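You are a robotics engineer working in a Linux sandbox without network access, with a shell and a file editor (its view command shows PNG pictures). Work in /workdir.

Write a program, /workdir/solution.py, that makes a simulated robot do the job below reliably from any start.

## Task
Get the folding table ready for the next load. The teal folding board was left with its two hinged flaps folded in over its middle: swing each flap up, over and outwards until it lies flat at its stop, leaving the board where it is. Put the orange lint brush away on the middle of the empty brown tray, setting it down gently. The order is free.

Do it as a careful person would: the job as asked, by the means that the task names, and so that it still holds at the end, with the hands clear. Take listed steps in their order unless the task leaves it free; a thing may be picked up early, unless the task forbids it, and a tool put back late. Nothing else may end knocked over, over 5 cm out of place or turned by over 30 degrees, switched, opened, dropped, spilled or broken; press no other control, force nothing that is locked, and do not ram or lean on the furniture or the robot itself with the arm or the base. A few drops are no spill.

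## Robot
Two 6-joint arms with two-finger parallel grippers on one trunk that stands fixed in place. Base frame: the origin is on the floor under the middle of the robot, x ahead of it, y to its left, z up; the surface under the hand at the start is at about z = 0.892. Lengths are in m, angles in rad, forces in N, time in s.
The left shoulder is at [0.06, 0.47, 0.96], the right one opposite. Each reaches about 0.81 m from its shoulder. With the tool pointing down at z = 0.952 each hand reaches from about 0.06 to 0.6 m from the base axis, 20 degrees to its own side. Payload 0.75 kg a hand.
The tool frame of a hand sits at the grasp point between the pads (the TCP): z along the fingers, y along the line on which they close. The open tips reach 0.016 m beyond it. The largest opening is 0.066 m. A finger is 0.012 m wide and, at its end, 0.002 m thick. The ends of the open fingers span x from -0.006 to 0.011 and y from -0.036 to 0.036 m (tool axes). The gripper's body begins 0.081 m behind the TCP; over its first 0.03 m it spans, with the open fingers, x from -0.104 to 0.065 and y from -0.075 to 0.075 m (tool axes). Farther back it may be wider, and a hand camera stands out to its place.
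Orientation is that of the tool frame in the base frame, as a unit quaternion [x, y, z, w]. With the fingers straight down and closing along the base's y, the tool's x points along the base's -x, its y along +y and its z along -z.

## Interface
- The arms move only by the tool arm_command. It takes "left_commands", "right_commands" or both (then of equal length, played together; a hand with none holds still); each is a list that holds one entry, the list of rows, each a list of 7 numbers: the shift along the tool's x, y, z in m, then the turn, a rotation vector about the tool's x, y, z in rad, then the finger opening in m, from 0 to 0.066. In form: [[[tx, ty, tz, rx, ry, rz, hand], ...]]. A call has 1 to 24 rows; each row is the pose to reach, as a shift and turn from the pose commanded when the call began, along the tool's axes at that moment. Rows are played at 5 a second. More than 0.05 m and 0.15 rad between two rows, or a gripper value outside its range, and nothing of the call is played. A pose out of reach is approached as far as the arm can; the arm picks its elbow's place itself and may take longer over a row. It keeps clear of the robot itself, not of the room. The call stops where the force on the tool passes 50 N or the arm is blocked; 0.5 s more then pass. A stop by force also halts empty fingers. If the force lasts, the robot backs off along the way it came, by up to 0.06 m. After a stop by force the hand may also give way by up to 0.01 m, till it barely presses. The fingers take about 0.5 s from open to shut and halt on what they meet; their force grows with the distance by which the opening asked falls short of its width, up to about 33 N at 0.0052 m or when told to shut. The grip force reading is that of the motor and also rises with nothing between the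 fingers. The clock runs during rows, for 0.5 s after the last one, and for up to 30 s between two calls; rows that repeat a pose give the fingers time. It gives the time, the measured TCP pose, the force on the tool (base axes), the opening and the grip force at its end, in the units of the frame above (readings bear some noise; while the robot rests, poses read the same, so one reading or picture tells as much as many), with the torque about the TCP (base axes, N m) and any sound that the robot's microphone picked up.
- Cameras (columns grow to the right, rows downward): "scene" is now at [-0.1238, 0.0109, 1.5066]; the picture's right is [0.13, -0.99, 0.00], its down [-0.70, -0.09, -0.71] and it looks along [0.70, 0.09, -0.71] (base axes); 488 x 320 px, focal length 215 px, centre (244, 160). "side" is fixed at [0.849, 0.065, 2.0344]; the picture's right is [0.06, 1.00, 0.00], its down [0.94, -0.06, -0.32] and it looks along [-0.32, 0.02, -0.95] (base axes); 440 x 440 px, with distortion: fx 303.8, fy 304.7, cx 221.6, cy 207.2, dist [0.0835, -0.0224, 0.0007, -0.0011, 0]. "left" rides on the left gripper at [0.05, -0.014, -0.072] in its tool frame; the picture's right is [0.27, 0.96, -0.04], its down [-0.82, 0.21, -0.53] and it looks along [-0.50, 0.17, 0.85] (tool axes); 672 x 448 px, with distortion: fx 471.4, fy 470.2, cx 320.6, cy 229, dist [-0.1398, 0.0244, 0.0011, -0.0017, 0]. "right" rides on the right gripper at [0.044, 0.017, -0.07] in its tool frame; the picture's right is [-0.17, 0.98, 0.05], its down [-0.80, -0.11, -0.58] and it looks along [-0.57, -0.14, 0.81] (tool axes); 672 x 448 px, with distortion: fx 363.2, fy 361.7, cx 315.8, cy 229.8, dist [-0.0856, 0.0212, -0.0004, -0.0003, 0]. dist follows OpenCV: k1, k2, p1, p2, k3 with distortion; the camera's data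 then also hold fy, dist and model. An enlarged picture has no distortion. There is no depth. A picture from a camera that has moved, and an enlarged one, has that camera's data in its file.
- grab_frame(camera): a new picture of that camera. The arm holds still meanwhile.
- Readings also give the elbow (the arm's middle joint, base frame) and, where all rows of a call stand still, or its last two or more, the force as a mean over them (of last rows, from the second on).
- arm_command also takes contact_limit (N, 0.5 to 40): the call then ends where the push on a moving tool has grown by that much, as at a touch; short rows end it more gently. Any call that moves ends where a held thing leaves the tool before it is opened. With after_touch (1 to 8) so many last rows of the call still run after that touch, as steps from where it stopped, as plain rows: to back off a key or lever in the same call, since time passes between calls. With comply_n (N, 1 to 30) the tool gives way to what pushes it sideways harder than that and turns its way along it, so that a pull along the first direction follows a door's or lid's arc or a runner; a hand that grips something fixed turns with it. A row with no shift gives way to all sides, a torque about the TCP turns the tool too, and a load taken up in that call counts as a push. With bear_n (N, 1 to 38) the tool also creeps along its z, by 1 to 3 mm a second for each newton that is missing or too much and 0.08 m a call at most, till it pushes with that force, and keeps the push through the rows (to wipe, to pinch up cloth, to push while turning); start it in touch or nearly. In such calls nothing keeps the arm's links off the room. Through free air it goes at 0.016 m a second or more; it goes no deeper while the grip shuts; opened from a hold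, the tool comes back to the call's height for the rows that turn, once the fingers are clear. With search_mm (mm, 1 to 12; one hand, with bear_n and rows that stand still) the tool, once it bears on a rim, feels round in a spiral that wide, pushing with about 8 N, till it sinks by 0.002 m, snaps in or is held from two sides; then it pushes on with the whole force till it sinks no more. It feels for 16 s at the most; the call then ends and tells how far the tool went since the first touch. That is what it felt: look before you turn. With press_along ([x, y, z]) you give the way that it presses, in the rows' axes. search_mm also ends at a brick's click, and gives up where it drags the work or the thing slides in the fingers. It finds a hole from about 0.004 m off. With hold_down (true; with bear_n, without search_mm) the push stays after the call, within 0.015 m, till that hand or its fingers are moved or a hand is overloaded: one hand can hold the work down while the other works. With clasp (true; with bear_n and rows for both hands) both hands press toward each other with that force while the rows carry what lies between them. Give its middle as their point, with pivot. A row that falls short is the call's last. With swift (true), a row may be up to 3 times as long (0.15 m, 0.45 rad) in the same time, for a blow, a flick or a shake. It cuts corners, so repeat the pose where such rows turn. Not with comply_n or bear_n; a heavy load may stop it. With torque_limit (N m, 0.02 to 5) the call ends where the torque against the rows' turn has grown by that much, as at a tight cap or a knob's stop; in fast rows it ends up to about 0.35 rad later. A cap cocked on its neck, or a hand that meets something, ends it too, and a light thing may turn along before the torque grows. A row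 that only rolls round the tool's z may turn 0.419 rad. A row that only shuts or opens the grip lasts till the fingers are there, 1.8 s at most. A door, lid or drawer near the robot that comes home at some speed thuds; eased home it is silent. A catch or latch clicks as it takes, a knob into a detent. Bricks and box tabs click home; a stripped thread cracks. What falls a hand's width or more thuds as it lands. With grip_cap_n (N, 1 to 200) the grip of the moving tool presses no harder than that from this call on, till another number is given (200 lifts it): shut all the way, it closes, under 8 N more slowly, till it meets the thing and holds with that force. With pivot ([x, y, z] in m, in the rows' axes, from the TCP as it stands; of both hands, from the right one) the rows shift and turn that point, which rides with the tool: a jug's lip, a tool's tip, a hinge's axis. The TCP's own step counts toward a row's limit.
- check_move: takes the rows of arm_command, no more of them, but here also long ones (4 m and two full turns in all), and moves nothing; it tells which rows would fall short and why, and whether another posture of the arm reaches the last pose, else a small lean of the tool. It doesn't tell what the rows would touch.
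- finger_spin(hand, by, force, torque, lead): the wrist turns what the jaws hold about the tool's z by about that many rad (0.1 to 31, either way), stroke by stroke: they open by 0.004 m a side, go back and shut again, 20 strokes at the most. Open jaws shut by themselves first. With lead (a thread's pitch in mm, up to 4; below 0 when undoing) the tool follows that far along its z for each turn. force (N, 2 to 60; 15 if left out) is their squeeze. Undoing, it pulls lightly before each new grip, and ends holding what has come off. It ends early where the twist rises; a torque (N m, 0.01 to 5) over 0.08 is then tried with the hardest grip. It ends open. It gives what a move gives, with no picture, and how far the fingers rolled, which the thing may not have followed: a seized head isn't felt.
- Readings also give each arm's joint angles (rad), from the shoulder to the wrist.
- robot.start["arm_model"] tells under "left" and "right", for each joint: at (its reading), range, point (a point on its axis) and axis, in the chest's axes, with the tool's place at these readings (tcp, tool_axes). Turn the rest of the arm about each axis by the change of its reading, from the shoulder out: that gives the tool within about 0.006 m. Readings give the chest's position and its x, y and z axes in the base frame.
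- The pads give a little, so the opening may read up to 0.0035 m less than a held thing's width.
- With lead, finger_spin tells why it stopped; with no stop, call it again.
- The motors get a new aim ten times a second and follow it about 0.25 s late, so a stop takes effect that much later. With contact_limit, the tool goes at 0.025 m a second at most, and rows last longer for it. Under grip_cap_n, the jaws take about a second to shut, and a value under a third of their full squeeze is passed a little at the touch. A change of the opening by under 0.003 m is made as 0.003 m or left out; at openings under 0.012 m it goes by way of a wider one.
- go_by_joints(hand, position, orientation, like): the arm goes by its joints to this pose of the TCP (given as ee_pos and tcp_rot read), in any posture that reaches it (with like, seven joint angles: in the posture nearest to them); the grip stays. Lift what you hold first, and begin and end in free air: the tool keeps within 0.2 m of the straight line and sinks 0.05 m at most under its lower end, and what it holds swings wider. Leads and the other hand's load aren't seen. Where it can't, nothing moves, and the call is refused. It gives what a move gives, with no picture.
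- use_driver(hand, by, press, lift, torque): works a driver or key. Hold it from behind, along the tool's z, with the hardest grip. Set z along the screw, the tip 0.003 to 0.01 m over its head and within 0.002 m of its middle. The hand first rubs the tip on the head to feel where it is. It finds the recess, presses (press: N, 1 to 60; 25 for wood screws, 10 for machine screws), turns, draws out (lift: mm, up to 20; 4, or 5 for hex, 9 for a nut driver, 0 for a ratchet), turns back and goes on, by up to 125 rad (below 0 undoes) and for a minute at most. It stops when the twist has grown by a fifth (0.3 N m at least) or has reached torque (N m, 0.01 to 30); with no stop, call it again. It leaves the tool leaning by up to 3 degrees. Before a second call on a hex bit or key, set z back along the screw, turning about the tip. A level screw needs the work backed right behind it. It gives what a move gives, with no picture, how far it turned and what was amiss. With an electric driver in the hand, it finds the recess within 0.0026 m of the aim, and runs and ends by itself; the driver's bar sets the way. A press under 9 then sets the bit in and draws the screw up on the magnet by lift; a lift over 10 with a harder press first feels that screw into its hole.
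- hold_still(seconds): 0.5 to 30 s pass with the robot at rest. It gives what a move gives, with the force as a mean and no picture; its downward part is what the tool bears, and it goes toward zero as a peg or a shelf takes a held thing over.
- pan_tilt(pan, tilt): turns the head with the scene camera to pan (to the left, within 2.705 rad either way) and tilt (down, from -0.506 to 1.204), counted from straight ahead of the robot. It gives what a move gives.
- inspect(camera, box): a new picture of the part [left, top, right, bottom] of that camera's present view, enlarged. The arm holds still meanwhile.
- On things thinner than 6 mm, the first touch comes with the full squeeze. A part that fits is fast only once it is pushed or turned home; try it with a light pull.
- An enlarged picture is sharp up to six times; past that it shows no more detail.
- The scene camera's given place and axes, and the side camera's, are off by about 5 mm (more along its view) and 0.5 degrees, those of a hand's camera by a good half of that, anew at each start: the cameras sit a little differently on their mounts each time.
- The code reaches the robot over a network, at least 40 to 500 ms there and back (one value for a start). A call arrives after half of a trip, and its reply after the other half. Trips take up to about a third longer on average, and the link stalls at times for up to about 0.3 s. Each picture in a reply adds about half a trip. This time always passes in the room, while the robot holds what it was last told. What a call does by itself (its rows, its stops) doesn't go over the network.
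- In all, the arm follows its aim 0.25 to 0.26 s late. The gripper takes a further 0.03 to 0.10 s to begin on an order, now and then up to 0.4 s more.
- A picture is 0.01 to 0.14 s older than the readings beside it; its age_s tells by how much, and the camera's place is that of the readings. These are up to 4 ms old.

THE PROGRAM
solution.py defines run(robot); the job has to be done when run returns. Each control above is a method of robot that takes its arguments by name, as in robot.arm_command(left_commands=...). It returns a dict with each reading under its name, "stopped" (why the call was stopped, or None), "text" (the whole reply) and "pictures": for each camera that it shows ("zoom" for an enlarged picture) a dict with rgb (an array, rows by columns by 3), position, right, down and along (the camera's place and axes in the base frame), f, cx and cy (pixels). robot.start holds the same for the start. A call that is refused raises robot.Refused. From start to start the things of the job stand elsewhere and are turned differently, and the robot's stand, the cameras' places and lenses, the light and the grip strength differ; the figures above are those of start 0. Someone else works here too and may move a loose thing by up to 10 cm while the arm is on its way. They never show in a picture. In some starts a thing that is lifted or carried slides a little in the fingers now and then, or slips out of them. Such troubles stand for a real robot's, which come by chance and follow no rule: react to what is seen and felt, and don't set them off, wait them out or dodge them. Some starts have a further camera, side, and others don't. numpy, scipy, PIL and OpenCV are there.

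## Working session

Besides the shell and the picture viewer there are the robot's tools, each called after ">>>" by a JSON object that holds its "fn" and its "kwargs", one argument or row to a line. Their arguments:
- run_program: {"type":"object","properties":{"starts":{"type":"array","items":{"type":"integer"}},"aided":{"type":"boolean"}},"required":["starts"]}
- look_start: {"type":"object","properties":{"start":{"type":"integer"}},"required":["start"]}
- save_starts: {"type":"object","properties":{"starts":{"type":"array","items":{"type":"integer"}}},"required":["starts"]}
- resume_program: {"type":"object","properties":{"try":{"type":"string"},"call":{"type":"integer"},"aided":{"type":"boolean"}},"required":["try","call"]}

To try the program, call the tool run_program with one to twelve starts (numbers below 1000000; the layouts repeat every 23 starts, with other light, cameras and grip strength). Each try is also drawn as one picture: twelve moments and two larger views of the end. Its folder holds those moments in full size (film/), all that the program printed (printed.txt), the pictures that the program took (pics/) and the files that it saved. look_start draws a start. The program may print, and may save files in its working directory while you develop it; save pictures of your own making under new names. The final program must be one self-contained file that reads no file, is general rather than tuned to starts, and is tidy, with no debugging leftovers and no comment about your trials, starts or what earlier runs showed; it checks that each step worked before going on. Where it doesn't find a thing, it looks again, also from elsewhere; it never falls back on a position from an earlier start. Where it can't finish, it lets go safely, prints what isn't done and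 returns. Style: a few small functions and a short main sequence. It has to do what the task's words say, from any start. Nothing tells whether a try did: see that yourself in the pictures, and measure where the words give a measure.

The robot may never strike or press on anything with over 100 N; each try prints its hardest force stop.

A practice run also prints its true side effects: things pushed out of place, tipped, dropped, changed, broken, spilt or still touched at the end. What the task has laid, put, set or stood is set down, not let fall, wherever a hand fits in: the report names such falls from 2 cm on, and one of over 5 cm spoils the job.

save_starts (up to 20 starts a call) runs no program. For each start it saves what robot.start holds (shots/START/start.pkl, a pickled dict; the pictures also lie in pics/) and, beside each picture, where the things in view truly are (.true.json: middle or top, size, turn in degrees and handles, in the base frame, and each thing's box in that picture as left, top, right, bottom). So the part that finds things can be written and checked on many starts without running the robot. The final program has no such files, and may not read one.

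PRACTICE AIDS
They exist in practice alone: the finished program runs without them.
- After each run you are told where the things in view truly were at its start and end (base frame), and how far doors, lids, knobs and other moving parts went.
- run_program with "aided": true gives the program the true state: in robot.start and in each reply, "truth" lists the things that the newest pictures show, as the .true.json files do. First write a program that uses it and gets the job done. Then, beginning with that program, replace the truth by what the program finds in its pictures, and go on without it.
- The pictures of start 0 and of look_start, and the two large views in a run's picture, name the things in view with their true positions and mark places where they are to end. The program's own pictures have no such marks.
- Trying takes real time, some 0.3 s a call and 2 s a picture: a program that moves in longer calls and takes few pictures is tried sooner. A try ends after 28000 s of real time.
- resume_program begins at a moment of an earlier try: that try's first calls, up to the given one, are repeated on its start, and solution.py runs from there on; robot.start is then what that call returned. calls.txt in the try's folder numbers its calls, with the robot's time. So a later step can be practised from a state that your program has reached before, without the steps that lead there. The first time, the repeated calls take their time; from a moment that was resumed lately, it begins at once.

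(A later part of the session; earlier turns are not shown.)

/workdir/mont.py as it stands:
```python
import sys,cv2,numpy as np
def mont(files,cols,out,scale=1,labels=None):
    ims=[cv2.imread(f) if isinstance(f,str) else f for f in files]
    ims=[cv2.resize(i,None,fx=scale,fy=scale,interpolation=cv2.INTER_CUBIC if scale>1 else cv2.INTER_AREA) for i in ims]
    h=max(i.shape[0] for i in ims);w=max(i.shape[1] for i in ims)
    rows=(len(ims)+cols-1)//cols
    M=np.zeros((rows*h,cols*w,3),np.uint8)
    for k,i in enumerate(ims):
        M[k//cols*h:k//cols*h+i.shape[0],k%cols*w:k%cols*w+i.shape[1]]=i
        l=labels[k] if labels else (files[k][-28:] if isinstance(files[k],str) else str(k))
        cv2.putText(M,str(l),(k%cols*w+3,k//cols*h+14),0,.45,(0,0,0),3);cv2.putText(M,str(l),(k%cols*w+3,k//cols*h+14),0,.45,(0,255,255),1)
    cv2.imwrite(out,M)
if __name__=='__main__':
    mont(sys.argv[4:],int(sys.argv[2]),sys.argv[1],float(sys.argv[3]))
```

View /workdir/v/a.png

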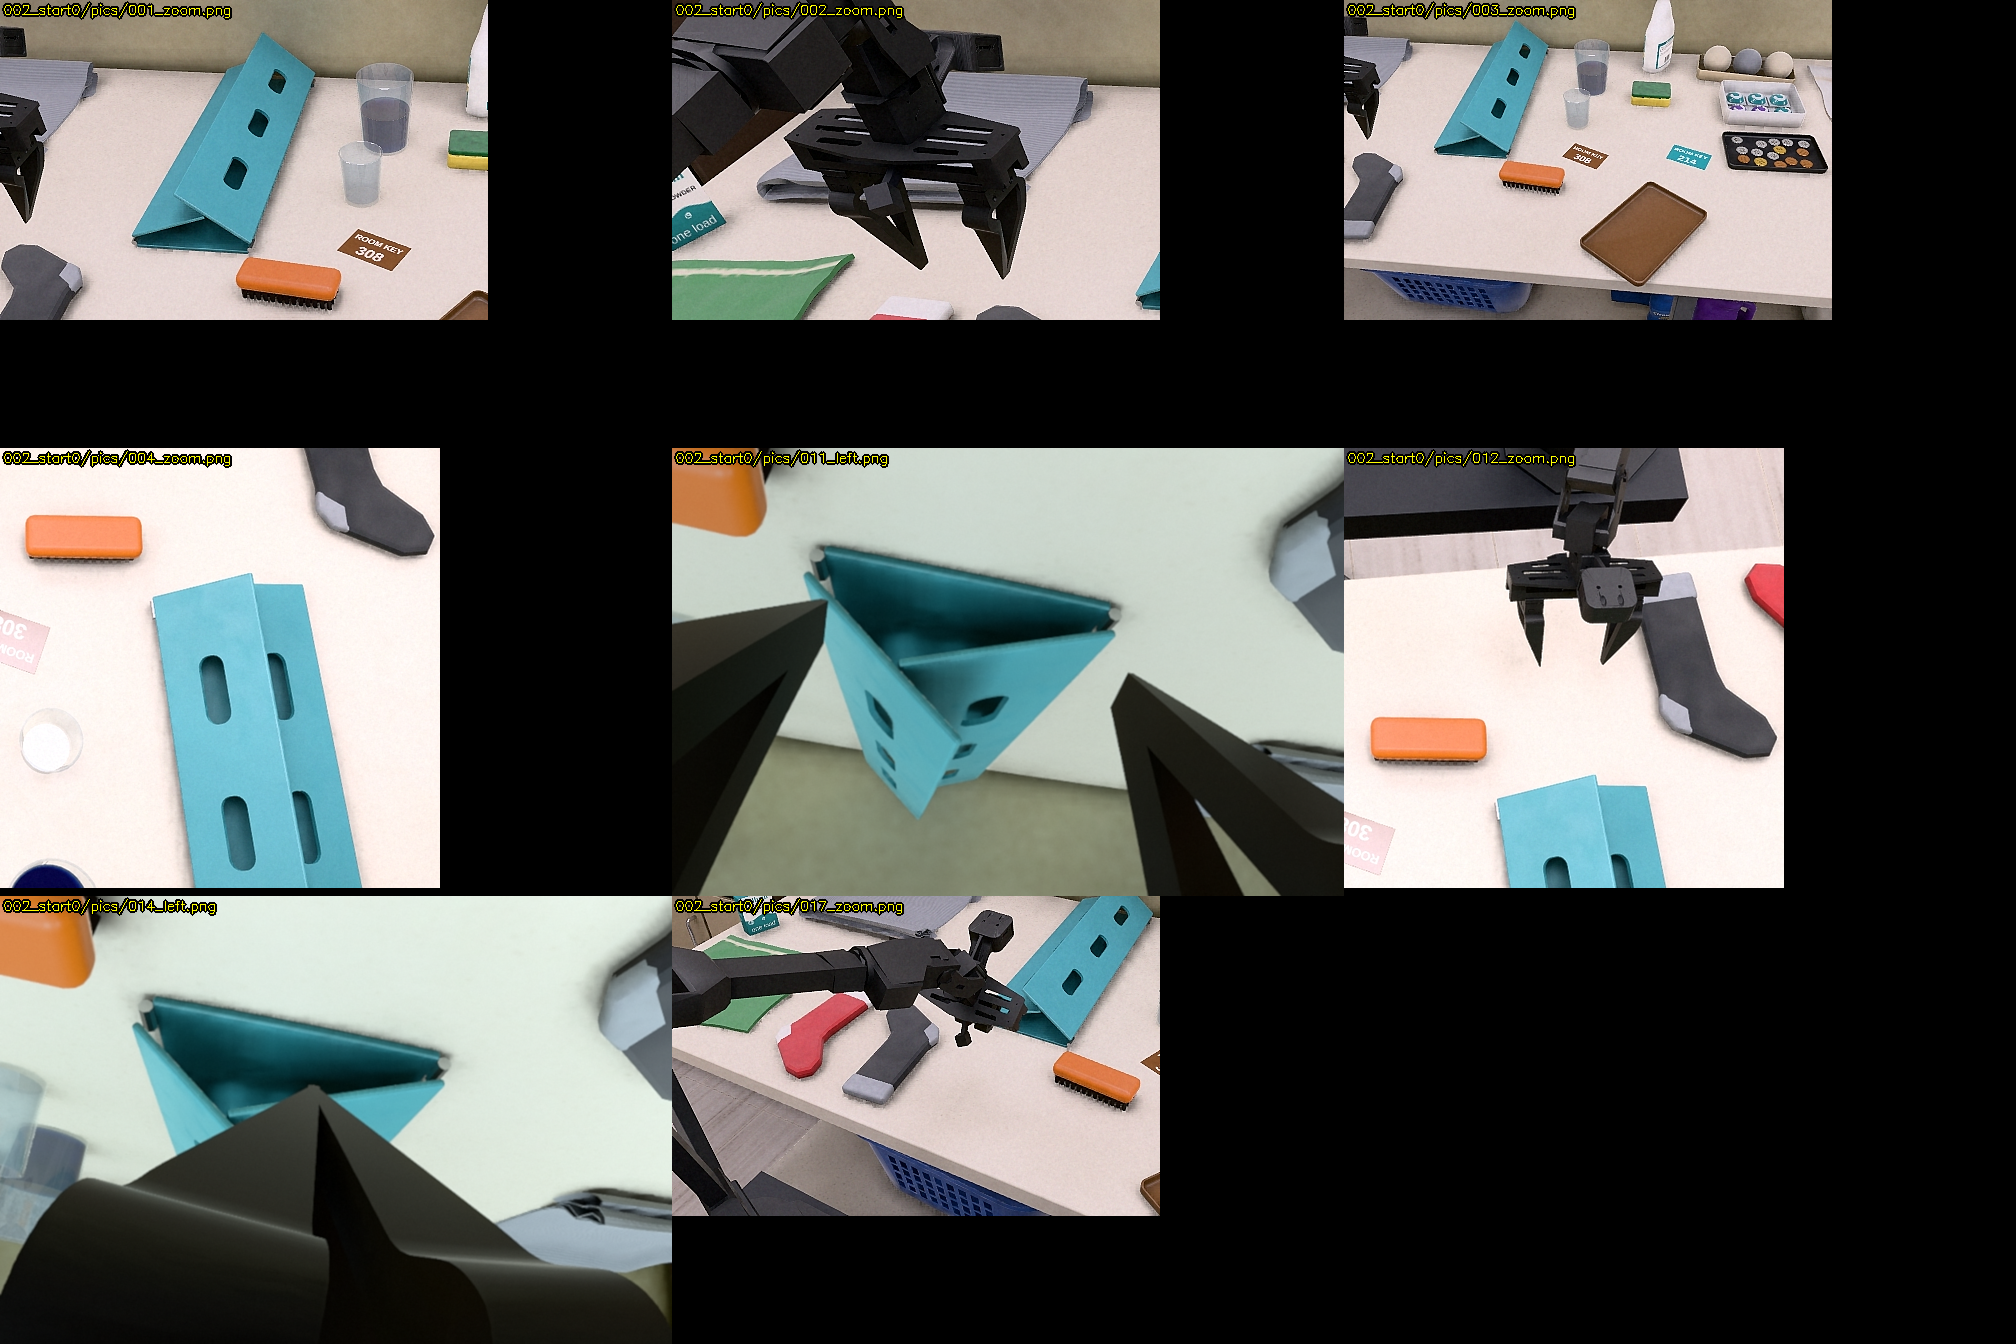

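View /workdir/runs/002_start0/film.png

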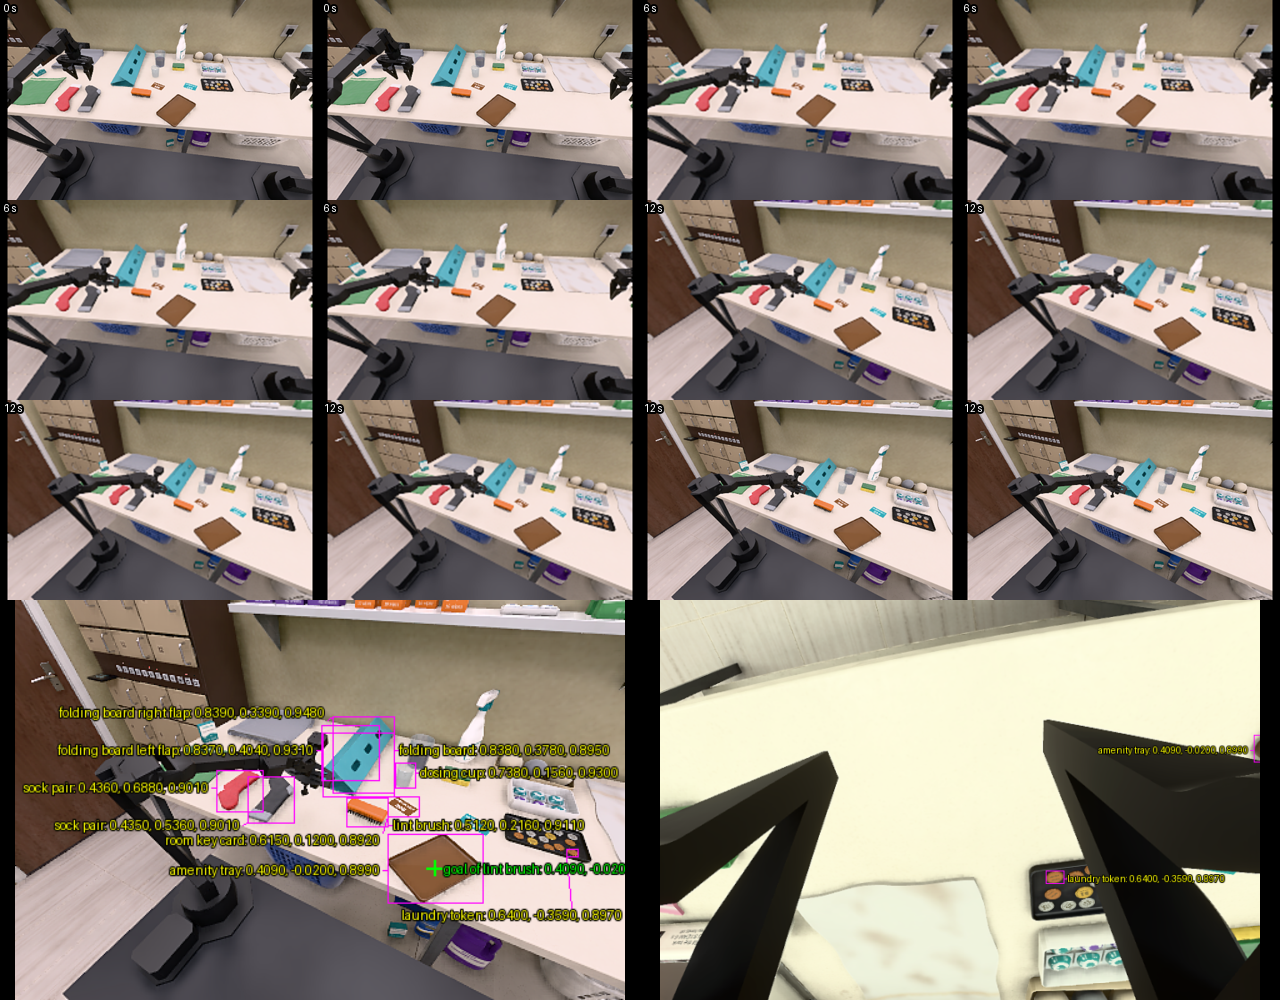

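```bash
cd /workdir; cat > truth.py <<'E'
import json,glob,pickle,numpy as np
def things(s):
    th={}
    for f in glob.glob(f'/workdir/shots/{s}/pics/*.true.json'):
        for t in json.load(open(f))['things']: th[t['name']]=t
    return th
def board(th):
    L,R=th['folding board left flap'],th['folding board right flap']
    pl,pr=np.array(L['pivot']),np.array(R['pivot'])
    v=pl-pr;W=np.linalg.norm(v);v/=W;u=np.array([v[1],-v[0],0])
    return pl,pr,u,v,W,L,R
if __name__=='__main__':
  for s in range(20):
    th=things(s);pl,pr,u,v,W,L,R=board(th);z=th['lint brush']['foot_top_z'][0]
    B=np.array([u,v,[0,0,1]])
    cup=th.get('dosing cup')
    print(s,'W %.3f'%W,'yaw %.3f'%np.arctan2(u[1],u[0]),'piv %.3f'%((pl[2]-z)/W),np.round(B@(L['centre']-pl)/W,3),np.round(B@(L['handles'][0]-pl)/W,3),np.round(B@(R['centre']-pr)/W,3),np.round(B@(R['handles'][0]-pr)/W,3), np.round(B@(cup['centre']-pr),3) if cup else '', round(th['lint brush']['size'][0]/th['amenity tray']['size'][0],3),round(th['lint brush']['size'][0]/W,3))
E
python3 truth.py
python3 - <<'E'
import cv2
a=cv2.imread('/workdir/runs/002_start0/pics/011_left.png')[70:400,110:480]
b=cv2.imread('/workdir/runs/002_start0/pics/001_zoom.png')[20:320,110:360]
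import sys; sys.path.insert(0,'/workdir')
from mont import mont
mont([a,b],2,'/workdir/v/a.png',2.7)
E
cat > solution.py <<'E'
import numpy as np, os, sys, time, pickle
from scipy.spatial.transform import Rotation as Rot, Slerp
np.set_printoptions(precision=4,suppress=True)
DOWN=np.diag([-1.,1,-1])
class Arm:
    def __init__(s,robot,side):
        s.robot,s.side=robot,side; r=robot.start
        s.p=np.array(r[side+'_ee_pos']); s.R=Rot.from_quat(r[side+'_tcp_rot']).as_matrix(); s.g=0.066
    def go(s,p,R=None,g=None,step=0.02,**kw):
        R=s.R if R is None else R; g=s.g if g is None else g
        d=s.R.T@(p-s.p); w=Rot.from_matrix(s.R.T@R).as_rotvec()
        n=int(max(1,np.ceil(np.linalg.norm(d)/step),np.ceil(np.linalg.norm(w)/.1)))
        rows=[[*map(float,d*i/n),*map(float,w*i/n),g] for i in range(1,n+1)]
        r=s.robot.arm_command(**{s.side+'_commands':[rows]},**kw)
        s.p,s.R,s.g=np.array(p),R,g
        Rm=Rot.from_quat(r[s.side+'_tcp_rot']).as_matrix()
        print('t',r['t'],'cmd',s.p,'err',np.array(r[s.side+'_ee_pos'])-p,Rot.from_matrix(Rm@R.T).as_rotvec(),'F',r[s.side+'_wrist_force'],r['stopped'],r[s.side+'_joint angles'],[ (k,v) for k,v in r.items() if 'sound' in k or 'hear' in k])
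        if r['stopped']: print(r['text'])
        return r
def tr(r):
    for t in r['truth']:
        if 'board' in t['name']: print('    ',{k:v for k,v in t.items() if k not in('box','moves','shut_open')})
def run(robot):
    T={t['name']:t for t in robot.start['truth']}
    L,Rr=T['folding board left flap'],T['folding board right flap']
    pl,pr=np.array(L['pivot']),np.array(Rr['pivot'])
    v=pl-pr;W=np.linalg.norm(v);v/=W;u=np.array([v[1],-v[0],0]);z=np.array([0,0,1.])
    a=Arm(robot,'left')
    R=Rot.from_rotvec([0,-0.75,0]).as_matrix()@DOWN
    def P(ang,r,ins): 
        ang=np.radians(ang); return pr+u*(-1.42*W+ins)+r*(-v*np.cos(ang)+z*np.sin(ang))
    a.go(P(148,0.105,-0.04)+[0,0,0.04],R,0.0)
    a.go(P(146,0.112,0.005),step=0.01)
    tr(robot.inspect(camera='side',box=[230,170,360,300]))
    for ang in (135,120,108,100,95,90,85,80):
        r=a.go(P(ang,0.105,0.005),step=0.006)
        tr(robot.inspect(camera='scene',box=[150,60,250,160]))
    r=robot.hold_still(seconds=2); print(r['text'])
    tr(robot.inspect(camera='scene',box=[150,60,250,160]))
    tr(robot.inspect(camera='side',box=[200,200,380,380]))
    a.go(np.array([0.42,0.36,1.0]),DOWN)
    a.go(np.array([0.42,0.36,0.95]),DOWN)
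    r=a.go(np.array([0.42,0.36,0.87]),DOWN,step=0.004,contact_limit=6)
    r=robot.arm_command(left_commands=[[[0,0,0,0,0,0,0]]*2]); print(r['text'])
    r=robot.arm_command(left_commands=[[[0,0,-0.01*i,0,0,0,0] for i in range(1,6)]]); print(r['text'])
    r=robot.go_by_joints(hand='left',position=[0.4,0.3,1.05],orientation=[0,1,0,0]); print(r['text'])
    r=robot.arm_command(left_commands=[[[0,0,0,0,0,0,0]]*2]); print(r['text'])
E
```

```text
0 W 0.166 yaw 0.024 piv 0.066 [-0.002 -0.343  0.169] [-1.347 -0.642  0.283] [0.    0.265 0.271] [-1.343  0.508  0.476]  0.601 0.789
1 W 0.150 yaw 0.040 piv 0.067 [-0.    -0.34   0.173] [-1.346 -0.64   0.28 ] [-0.003  0.26   0.273] [-1.346  0.514  0.48 ]  0.597 0.799
2 W 0.160 yaw 0.125 piv 0.062 [ 0.001 -0.34   0.175] [-1.338 -0.637  0.281] [0.002 0.264 0.275] [-1.338  0.514  0.474] [-0.119 -0.167  0.022] 0.599 0.755
3 W 0.182 yaw -0.077 piv 0.072 [-0.002 -0.337  0.171] [-1.343 -0.64   0.281] [0.002 0.265 0.27 ] [-1.344  0.515  0.474]  0.598 0.656
4 W 0.159 yaw -0.095 piv 0.063 [ 0.001 -0.342  0.176] [-1.339 -0.633  0.284] [0.    0.266 0.277] [-1.34   0.518  0.479]  0.601 0.75
5 W 0.186 yaw 0.108 piv 0.064 [ 0.001 -0.341  0.172] [-1.345 -0.644  0.285] [0.002 0.265 0.274] [-1.345  0.508  0.478]  0.599 0.715
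6 W 0.180 yaw -0.044 piv 0.067 [-0.002 -0.339  0.178] [-1.344 -0.638  0.283] [-0.001  0.267  0.278] [-1.345  0.512  0.477]  0.597 0.749
7 W 0.162 yaw 0.019 piv 0.068 [-0.    -0.34   0.173] [-1.345 -0.629  0.278] [-0.001  0.265  0.272] [-1.342  0.519  0.475]  0.6 0.667
8 W 0.161 yaw 0.074 piv 0.068 [-0.001 -0.342  0.167] [-1.346 -0.639  0.279] [0.001 0.267 0.273] [-1.341  0.51   0.471]  0.6 0.706
9 W 0.176 yaw -0.051 piv 0.068 [ 0.    -0.335  0.17 ] [-1.348 -0.637  0.278] [-0.002  0.267  0.272] [-1.35   0.511  0.477]  0.603 0.698
10 W 0.165 yaw 0.006 piv 0.067 [-0.002 -0.339  0.17 ] [-1.349 -0.634  0.279] [-0.004  0.267  0.273] [-1.348  0.517  0.473] [-0.095 -0.116  0.022] 0.599 0.697
11 W 0.159 yaw -0.019 piv 0.063 [ 0.    -0.34   0.176] [-1.347 -0.635  0.283] [0.001 0.264 0.277] [-1.343  0.516  0.478]  0.603 0.717
12 W 0.149 yaw 0.080 piv 0.067 [-0.001 -0.342  0.174] [-1.347 -0.637  0.288] [0.001 0.262 0.274] [-1.341  0.511  0.482]  0.599 0.729
13 W 0.164 yaw 0.012 piv 0.067 [ 0.002 -0.335  0.171] [-1.343 -0.642  0.28 ] [0.003 0.268 0.274] [-1.341  0.51   0.476]  0.601 0.762
14 W 0.159 yaw -0.013 piv 0.069 [-0.002 -0.34   0.17 ] [-1.344 -0.64   0.283] [0.003 0.264 0.277] [-1.346  0.511  0.478] [-0.092 -0.149  0.021] 0.597 0.755
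15 W 0.172 yaw 0.029 piv 0.070 [ 0.002 -0.343  0.169] [-1.344 -0.641  0.279] [0.002 0.262 0.273] [-1.345  0.516  0.477] [-0.152 -0.199  0.022] 0.602 0.703
16 W 0.144 yaw 0.083 piv 0.062 [-0.001 -0.34   0.173] [-1.345 -0.645  0.284] [0.001 0.264 0.277] [-1.347  0.508  0.478]  0.598 0.782
17 W 0.153 yaw -0.118 piv 0.072 [ 0.001 -0.342  0.17 ] [-1.345 -0.646  0.281] [0.002 0.263 0.268] [-1.343  0.505  0.47 ]  0.601 0.797
18 W 0.163 yaw -0.055 piv 0.067 [ 0.001 -0.344  0.172] [-1.339 -0.638  0.282] [-0.002  0.264  0.276] [-1.341  0.515  0.478] [-0.129 -0.134  0.02 ] 0.598 0.729
19 W 0.154 yaw -0.104 piv 0.065 [ 0.003 -0.34   0.176] [-1.344 -0.644  0.28 ] [-0.001  0.261  0.273] [-1.348  0.513  0.475]  0.602 0.748
```

View /workdir/v/a.png

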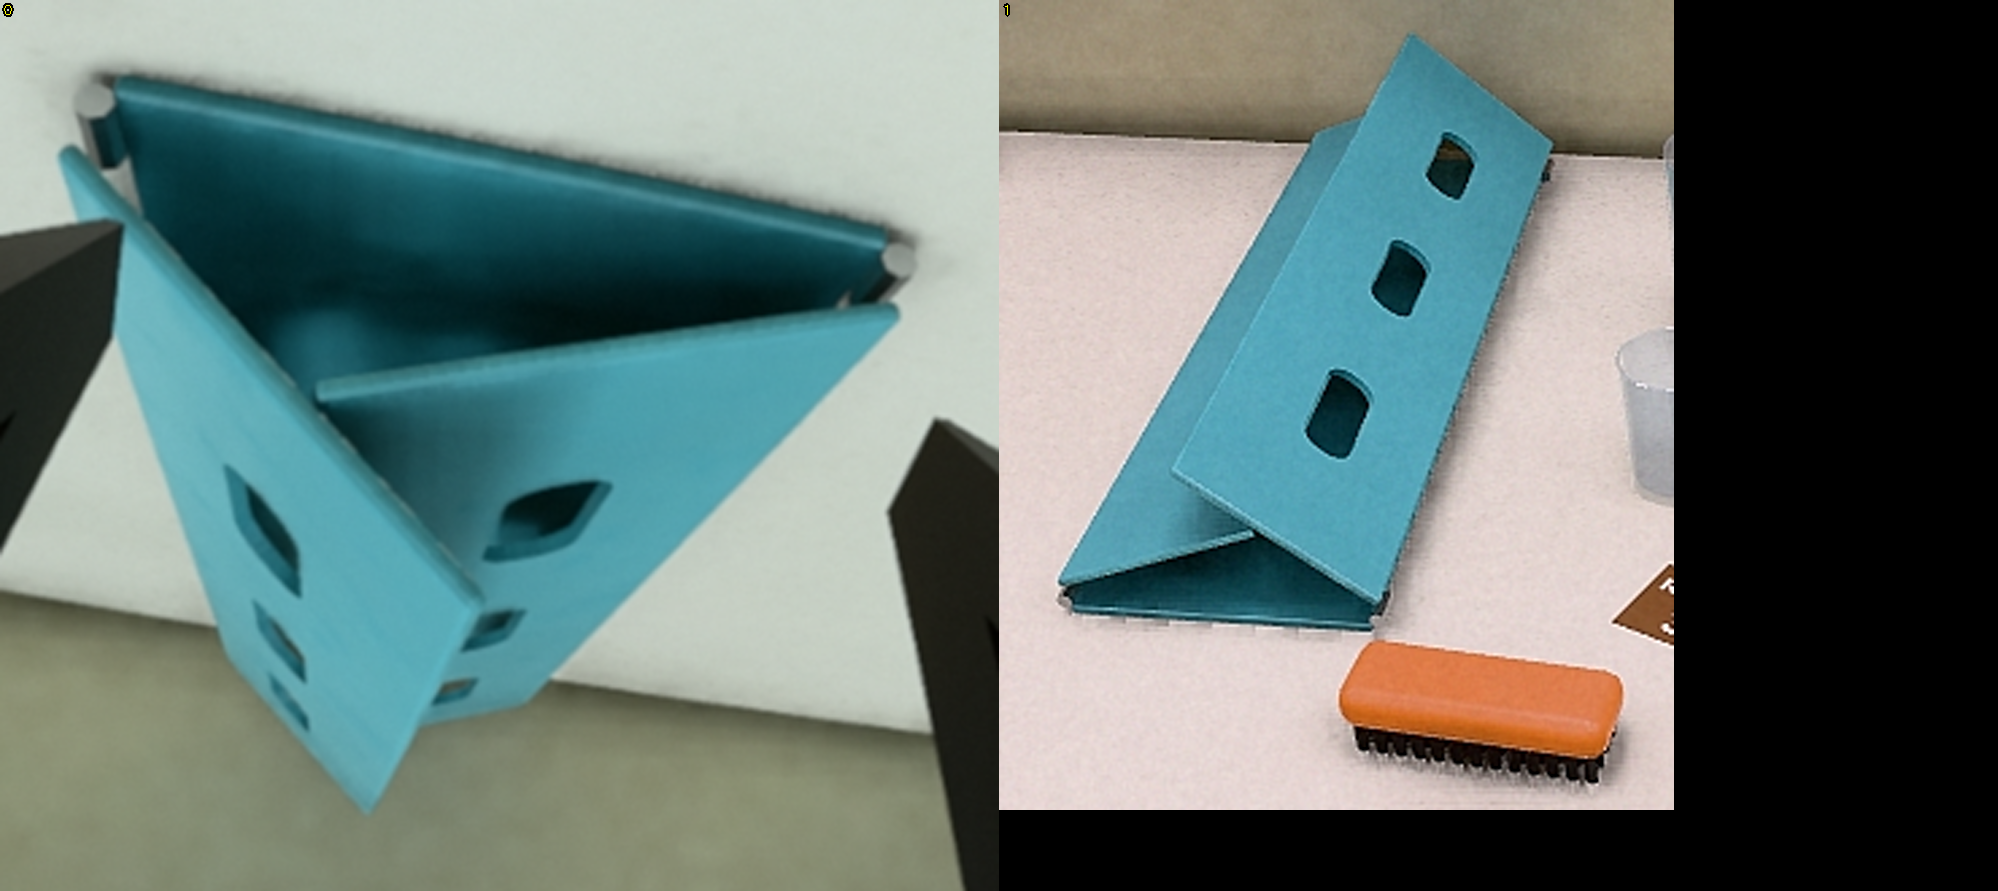

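>>> {"fn": "run_program", "kwargs": {
  "starts": [0],
  "aided": true
}}

```text
start 0: the program ran to its end; ended at 36 s after 29 calls; force stops 0; side effects: none; picture: runs/003_start0/film.png
truly, at the start (base frame, m): folding board right flap middle [0.839, 0.339, 0.948], turned to 140.8 degrees (shut 0.0, open 160.0); folding board left flap middle [0.837, 0.404, 0.931], turned to 160.0 degrees (shut 0.0, open 160.0); lint brush middle [0.512, 0.216, 0.911], turned -95.0 degrees; amenity tray middle [0.409, -0.02, 0.899], turned 145.0 degrees; sock pair middle [0.435, 0.536, 0.901]; sock pair middle [0.436, 0.688, 0.901]; laundry token middle [0.64, -0.359, 0.897], turned 103.0 degrees
truly, at the end (base frame, m): folding board right flap middle [0.874, 0.339, 0.948], turned to 140.8 degrees (shut 0.0, open 160.0); folding board left flap middle [0.872, 0.404, 0.931], turned to 160.0 degrees (shut 0.0, open 160.0); lint brush middle [0.512, 0.216, 0.911], turned -95.0 degrees; amenity tray middle [0.409, -0.02, 0.899], turned 145.0 degrees; sock pair middle [0.435, 0.536, 0.901]; room key card middle [0.615, 0.12, 0.892], turned -113.0 degrees; dosing cup middle [0.738, 0.156, 0.93], turned 114.0 degrees; sock pair middle [0.436, 0.688, 0.901]; laundry token middle [0.64, -0.359, 0.897], turned 103.0 degrees
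truly, parts that move: folding board right flap turns from 0 (shut) to 160 (open) degrees: 140.8 at the start, 140.8 to 140.9 on the way, 140.8 at the end; folding board left flap turns from 0 (shut) to 160 (open) degrees: 160 at the start, 160 to 160 on the way, 160 at the end
.131, 0.785]
t: 33.7
left_ee_pos: [0.4183, 0.3612, 0.9468]
left_tcp_rot: [0.0, 1.0, 0.005, -0.014]
left_wrist_force: [-0.3, -0.7, -8.7]
left_ft_torque: [0.0, -0.34, -0.01]
left_gripper_width: 0.0
left_grasp_force: 25.7
left_joint angles: [0.297, 0.133, 0.0, 1.787, -0.002, 1.251, 0.297]
left_elbow: [0.155, 0.441, 1.2489]
right_ee_pos: [0.2999, -0.4706, 1.1571]
right_tcp_rot: [0.001, 1.0, -0.001, -0.005]
right_wrist_force: [-0.9, 0.8, -1.7]
right_ft_torque: [-0.04, -0.32, -0.02]
right_gripper_width: 0.0659
right_grasp_force: 0.0
right_joint angles: [-0.002, -0.337, 0.0, 1.588, -0.002, 1.901, 0.0]
right_elbow: [0.0172, -0.47, 1.2632]
left joints allow a turn about the tool's z of: [3.316, -2.618]
chest position: [-0.0, 0.0001, 0.96]
chest axes: [[1.0, 0.0, 0.0], [0.0, 1.0, 0.0], [0.0, 0.0, 1.0]]
head pan, tilt: [0.131, 0.785]
t: 35.0
left_ee_pos: [0.401, 0.3011, 1.0322]
left_tcp_rot: [-0.001, 1.0, 0.01, -0.018]
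left_wrist_force: [0.1, 1.1, -8.4]
left_ft_torque: [-0.16, -0.24, -0.04]
left_gripper_width: 0.0
left_grasp_force: 25.7
left_joint angles: [0.461, 0.101, 0.0, 1.538, -0.002, 1.545, 0.463]
left_elbow: [0.1401, 0.4299, 1.2519]
right_ee_pos: [0.2999, -0.4706, 1.1571]
right_tcp_rot: [0.001, 1.0, -0.001, -0.005]
right_wrist_force: [-0.5, 0.7, -1.5]
right_ft_torque: [-0.05, -0.33, -0.04]
right_gripper_width: 0.0659
right_grasp_force: 0.1
right_joint angles: [-0.002, -0.337, 0.0, 1.588, -0.002, 1.901, 0.0]
right_elbow: [0.0172, -0.47, 1.2632]
chest position: [-0.0, 0.0001, 0.96]
chest axes: [[1.0, 0.0, 0.0], [0.0, 1.0, 0.0], [0.0, 0.0, 1.0]]
head pan, tilt: [0.131, 0.785]
t: 36.1
left_ee_pos: [0.4005, 0.3002, 1.0326]
left_tcp_rot: [-0.001, 1.0, 0.011, -0.019]
left_wrist_force: [-0.2, 1.2, -8.6]
left_mean force: [0.16, 0.93, -8.61]
left_ft_torque: [-0.24, -0.28, -0.04]
left_gripper_width: 0.0
left_grasp_force: 25.7
left_joint angles: [0.464, 0.101, 0.0, 1.536, -0.002, 1.548, 0.464]
left_elbow: [0.1401, 0.4299, 1.2519]
right_ee_pos: [0.2999, -0.4706, 1.1571]
right_tcp_rot: [0.001, 1.0, -0.001, -0.005]
right_wrist_force: [-0.5, 0.9, -1.5]
right_mean force: [-0.46, 0.71, -1.28]
right_ft_torque: [-0.07, -0.36, -0.04]
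right_gripper_width: 0.0659
right_grasp_force: 0.1
right_joint angles: [-0.002, -0.337, 0.0, 1.588, -0.002, 1.901, 0.0]
right_elbow: [0.0172, -0.47, 1.2632]
left joints allow a turn about the tool's z of: [3.491, -2.443]
chest position: [-0.0, 0.0001, 0.96]
chest axes: [[1.0, 0.0, 0.0], [0.0, 1.0, 0.0], [0.0, 0.0, 1.0]]
head pan, tilt: [0.131, 0.785]
```

```bash
cd /workdir; grep -v -e '^right_' -e '^chest' -e '^head' -e elbow -e torque -e grip -e grasp -e allow runs/003_start0/printed.txt | cut -c1-330 | head -90; python3 mont.py v/a.png 4 1 $(ls runs/003_start0/pics/*zoom.png | sed -n '1,4p;8,11p')
```

```text
t 3.3 cmd [0.5621 0.3774 0.9986] err [0.0004 0.0023 0.0068] [-0.0033 -0.008   0.003 ] F [2.5, 0.0, 5.8] None [0.243, 0.115, 0.0, 1.798, -0.342, 0.513, 0.482] []
t 5.2 cmd [0.607  0.3823 0.9656] err [-0.0011 -0.0034  0.0233] [-0.0038 -0.0422 -0.0122] F [-23.7, 1.9, 13.3] None [0.216, 0.253, 0.0, 1.679, -0.33, 0.449, 0.445] []
     {'name': 'folding board right flap', 'centre': [0.871, 0.339, 0.948], 'handles': [[0.647, 0.375, 0.982]], 'axis': [-1.0, -0.02, 0.0], 'pivot': [0.872, 0.295, 0.903], 'now': 140.9}
     {'name': 'folding board left flap', 'centre': [0.869, 0.405, 0.931], 'handles': [[0.648, 0.349, 0.95]], 'axis': [1.0, 0.02, 0.0], 'pivot': [0.868, 0.461, 0.903], 'now': 160.0}
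     {'name': 'folding board', 'centre': [0.87, 0.378, 0.895], 'size': [0.16, 0.511, 0.006], 'yaw': 91.0, 'tilt': 0, 'foot_top_z': [0.892, 0.898]}
t 7.2 cmd [0.6075 0.3637 0.9772] err [-0.0025  0.0017  0.0007] [ 0.0026  0.0001 -0.0011] F [-14.2, 4.3, -0.8] None [0.25, 0.286, 0.0, 1.649, -0.36, 0.497, 0.501] []
     {'name': 'folding board right flap', 'centre': [0.874, 0.339, 0.948], 'handles': [[0.65, 0.374, 0.982]], 'axis': [-1.0, -0.03, 0.0], 'pivot': [0.875, 0.295, 0.903], 'now': 140.8}
     {'name': 'folding board left flap', 'centre': [0.872, 0.404, 0.931], 'handles': [[0.65, 0.349, 0.95]], 'axis': [1.0, 0.03, 0.0], 'pivot': [0.87, 0.461, 0.903], 'now': 160.0}
     {'name': 'folding board', 'centre': [0.873, 0.378, 0.895], 'size': [0.16, 0.511, 0.006], 'yaw': 91.0, 'tilt': 0, 'foot_top_z': [0.892, 0.898]}
t 9.3 cmd [0.608  0.3419 0.9939] err [-0.0025  0.0023  0.0001] [ 0.0026  0.0001 -0.0011] F [-14.7, 7.4, -2.5] None [0.298, 0.288, 0.0, 1.59, -0.379, 0.571, 0.543] []
     {'name': 'folding board right flap', 'centre': [0.874, 0.339, 0.948], 'handles': [[0.65, 0.374, 0.982]], 'axis': [-1.0, -0.03, 0.0], 'pivot': [0.875, 0.295, 0.903], 'now': 140.8}
     {'name': 'folding board left flap', 'centre': [0.872, 0.404, 0.931], 'handles': [[0.65, 0.349, 0.95]], 'axis': [1.0, 0.03, 0.0], 'pivot': [0.87, 0.461, 0.903], 'now': 160.0}
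     {'name': 'folding board', 'centre': [0.873, 0.378, 0.895], 'size': [0.16, 0.511, 0.006], 'yaw': 91.0, 'tilt': 0, 'foot_top_z': [0.892, 0.898]}
t 11.2 cmd [0.6085 0.3219 1.0029] err [-0.0014  0.0025 -0.0005] [ 0.0007  0.0001 -0.0019] F [-16.3, 6.2, -2.8] None [0.34, 0.305, 0.0, 1.534, -0.401, 0.621, 0.583] []
     {'name': 'folding board right flap', 'centre': [0.874, 0.339, 0.948], 'handles': [[0.65, 0.374, 0.982]], 'axis': [-1.0, -0.03, 0.0], 'pivot': [0.875, 0.295, 0.903], 'now': 140.8}
     {'name': 'folding board left flap', 'centre': [0.872, 0.404, 0.931], 'handles': [[0.65, 0.349, 0.95]], 'axis': [1.0, 0.03, 0.0], 'pivot': [0.87, 0.461, 0.903], 'now': 160.0}
     {'name': 'folding board', 'centre': [0.873, 0.378, 0.895], 'size': [0.16, 0.511, 0.006], 'yaw': 91.0, 'tilt': 0, 'foot_top_z': [0.892, 0.898]}
t 12.8 cmd [0.6088 0.3077 1.0064] err [-0.0019  0.0026  0.0003] [ 0.0007  0.0009 -0.0019] F [-15.6, 9.2, -3.8] None [0.37, 0.316, 0.0, 1.503, -0.419, 0.653, 0.614] []
     {'name': 'folding board right flap', 'centre': [0.874, 0.339, 0.948], 'handles': [[0.65, 0.374, 0.982]], 'axis': [-1.0, -0.03, 0.0], 'pivot': [0.875, 0.295, 0.903], 'now': 140.8}
     {'name': 'folding board left flap', 'centre': [0.872, 0.404, 0.931], 'handles': [[0.65, 0.349, 0.95]], 'axis': [1.0, 0.03, 0.0], 'pivot': [0.87, 0.461, 0.903], 'now': 160.0}
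     {'name': 'folding board', 'centre': [0.873, 0.378, 0.895], 'size': [0.16, 0.511, 0.006], 'yaw': 91.0, 'tilt': 0, 'foot_top_z': [0.892, 0.898]}
t 14.3 cmd [0.6091 0.2986 1.0076] err [-0.0013  0.0024  0.0004] [ 0.0026 -0.0017 -0.0011] F [-16.3, 8.0, -3.9] None [0.389, 0.33, 0.0, 1.478, -0.431, 0.67, 0.635] []
     {'name': 'folding board right flap', 'centre': [0.874, 0.339, 0.948], 'handles': [[0.65, 0.374, 0.982]], 'axis': [-1.0, -0.03, 0.0], 'pivot': [0.875, 0.295, 0.903], 'now': 140.8}
     {'name': 'folding board left flap', 'centre': [0.872, 0.404, 0.931], 'handles': [[0.65, 0.349, 0.95]], 'axis': [1.0, 0.03, 0.0], 'pivot': [0.87, 0.461, 0.903], 'now': 160.0}
     {'name': 'folding board', 'centre': [0.873, 0.378, 0.895], 'size': [0.16, 0.511, 0.006], 'yaw': 91.0, 'tilt': 0, 'foot_top_z': [0.892, 0.898]}
t 15.9 cmd [0.6093 0.2894 1.008 ] err [-0.0015  0.0021 -0.0001] [ 0.0026  0.0009 -0.0011] F [-16.6, 8.7, -3.7] None [0.408, 0.342, 0.0, 1.459, -0.443, 0.684, 0.656] []
     {'name': 'folding board right flap', 'centre': [0.874, 0.339, 0.948], 'handles': [[0.65, 0.374, 0.982]], 'axis': [-1.0, -0.03, 0.0], 'pivot': [0.875, 0.295, 0.903], 'now': 140.8}
     {'name': 'folding board left flap', 'centre': [0.872, 0.404, 0.931], 'handles': [[0.65, 0.349, 0.95]], 'axis': [1.0, 0.03, 0.0], 'pivot': [0.87, 0.461, 0.903], 'now': 160.0}
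     {'name': 'folding board', 'centre': [0.873, 0.378, 0.895], 'size': [0.16, 0.511, 0.006], 'yaw': 91.0, 'tilt': 0, 'foot_top_z': [0.892, 0.898]}
t 17.4 cmd [0.6095 0.2803 1.0076] err [-0.0014  0.0021  0.0001] [ 0.0026 -0.0017 -0.0011] F [-16.1, 9.0, -3.4] None [0.428, 0.356, 0.0, 1.44, -0.457, 0.698, 0.679] []
     {'name': 'folding board right flap', 'centre': [0.874, 0.339, 0.948], 'handles': [[0.65, 0.374, 0.982]], 'axis': [-1.0, -0.03, 0.0], 'pivot': [0.875, 0.295, 0.903], 'now': 140.8}
     {'name': 'folding board left flap', 'centre': [0.872, 0.404, 0.931], 'handles': [[0.65, 0.349, 0.95]], 'axis': [1.0, 0.03, 0.0], 'pivot': [0.87, 0.461, 0.903], 'now': 160.0}
     {'name': 'folding board', 'centre': [0.873, 0.378, 0.895], 'size': [0.16, 0.511, 0.006], 'yaw': 91.0, 'tilt': 0, 'foot_top_z': [0.892, 0.898]}
t 18.8 cmd [0.6097 0.2712 1.0064] err [-0.0014  0.0025 -0.0007] [ 0.0026  0.0009 -0.0011] F [-15.4, 9.6, -3.7] None [0.445, 0.37, 0.0, 1.422, -0.469, 0.707, 0.702] []
     {'name': 'folding board right flap', 'centre': [0.874, 0.339, 0.948], 'handles': [[0.65, 0.374, 0.982]], 'axis': [-1.0, -0.03, 0.0], 'pivot': [0.875, 0.295, 0.903], 'now': 140.8}
     {'name': 'folding board left flap', 'centre': [0.872, 0.404, 0.931], 'handles': [[0.65, 0.349, 0.95]], 'axis': [1.0, 0.03, 0.0], 'pivot': [0.87, 0.461, 0.903], 'now': 160.0}
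     {'name': 'folding board', 'centre': [0.873, 0.378, 0.895], 'size': [0.16, 0.511, 0.006], 'yaw': 91.0, 'tilt': 0, 'foot_top_z': [0.892, 0.898]}
t: 21.9
left_ee_pos: [0.6084, 0.2737, 1.0057]
left_tcp_rot: [0.001, 0.93, 0.001, 0.366]
left_wrist_force: [-15.9, 8.9, -3.2]
left_mean force: [-15.96, 9.11, -3.48]
left_joint angles: [0.445, 0.37, 0.0, 1.422, -0.469, 0.707, 0.702]
     {'name': 'folding board right flap', 'centre': [0.874, 0.339, 0.948], 'handles': [[0.65, 0.374, 0.982]], 'axis': [-1.0, -0.03, 0.0], 'pivot': [0.875, 0.295, 0.903], 'now': 140.8}
     {'name': 'folding board left flap', 'centre': [0.872, 0.404, 0.931], 'handles': [[0.65, 0.349, 0.95]], 'axis': [1.0, 0.03, 0.0], 'pivot': [0.87, 0.461, 0.903], 'now': 160.0}
     {'name': 'folding board', 'centre': [0.873, 0.378, 0.895], 'size': [0.16, 0.511, 0.006], 'yaw': 91.0, 'tilt': 0, 'foot_top_z': [0.892, 0.898]}
     {'name': 'folding board right flap', 'centre': [0.874, 0.339, 0.948], 'handles': [[0.65, 0.374, 0.982]], 'axis': [-1.0, -0.03, 0.0], 'pivot': [0.875, 0.295, 0.903], 'now': 140.8}
     {'name': 'folding board left flap', 'centre': [0.872, 0.404, 0.931], 'handles': [[0.65, 0.349, 0.95]], 'axis': [1.0, 0.03, 0.0], 'pivot': [0.87, 0.461, 0.903], 'now': 160.0}
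     {'name': 'folding board', 'centre': [0.873, 0.378, 0.895], 'size': [0.16, 0.511, 0.006], 'yaw': 91.0, 'tilt': 0, 'foot_top_z': [0.892, 0.898]}
t 25.6 cmd [0.42 0.36 1.  ] err [ 0.0038 -0.0021 -0.0074] [ 0.006  0.008 -0.006] F [15.4, -5.1, 1.0] None [0.302, 0.099, 0.0, 1.676, -0.005, 1.379, 0.295] []
t 27.2 cmd [0.42 0.36 0.95] err [ 0.0015 -0.0012  0.0052] [-0.002 -0.012 -0.004] F [2.0, -0.3, 5.3] None [0.3, 0.11, 0.0, 1.791, -0.002, 1.23, 0.297] []
t 30.8 cmd [0.42 0.36 0.87] err [0.001  0.     0.0382] [ 0.004 -0.006  0.002] F [-4.2, 1.7, -2.4] stopped in row 14 (left hand): the force on the tool changed by as much as was asked; the commanded pose now lies on the row's line, as far along as the tool got [0.298, 0.171, 0.0, 1.874, -0.003, 1.093, 0.3] []
t: 30.8
left_ee_pos: [0.421, 0.36, 0.9082]
left_tcp_rot: [-0.001, 1.0, 0.002, 0.003]
left_wrist_force: [-4.2, 1.7, -2.4]
left_joint angles: [0.298, 0.171, 0.0, 1.874, -0.003, 1.093, 0.3]
stopped in row 14 (left hand): the force on the tool changed by as much as was asked; the commanded pose now lies on the row's line, as far along as the tool got
t: 31.9
left_ee_pos: [0.4197, 0.3599, 0.9083]
left_tcp_rot: [-0.001, 1.0, 0.001, 0.0]
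left_wrist_force: [-5.9, 1.2, -2.0]
left_mean force: [-2.97, 0.51, -0.8]
left_joint angles: [0.298, 0.171, 0.0, 1.874, -0.002, 1.098, 0.298]
t: 33.7
left_ee_pos: [0.4183, 0.3612, 0.9468]
left_tcp_rot: [0.0, 1.0, 0.005, -0.014]
left_wrist_force: [-0.3, -0.7, -8.7]
left_joint angles: [0.297, 0.133, 0.0, 1.787, -0.002, 1.251, 0.297]
t: 35.0
left_ee_pos: [0.401, 0.3011, 1.0322]
left_tcp_rot: [-0.001, 1.0, 0.01, -0.018]
left_wrist_force: [0.1, 1.1, -8.4]
left_joint angles: [0.461, 0.101, 0.0, 1.538, -0.002, 1.545, 0.463]
t: 36.1
left_ee_pos: [0.4005, 0.3002, 1.0326]
left_tcp_rot: [-0.001, 1.0, 0.011, -0.019]
left_wrist_force: [-0.2, 1.2, -8.6]
left_mean force: [0.16, 0.93, -8.61]
left_joint angles: [0.464, 0.101, 0.0, 1.536, -0.002, 1.548, 0.464]
```

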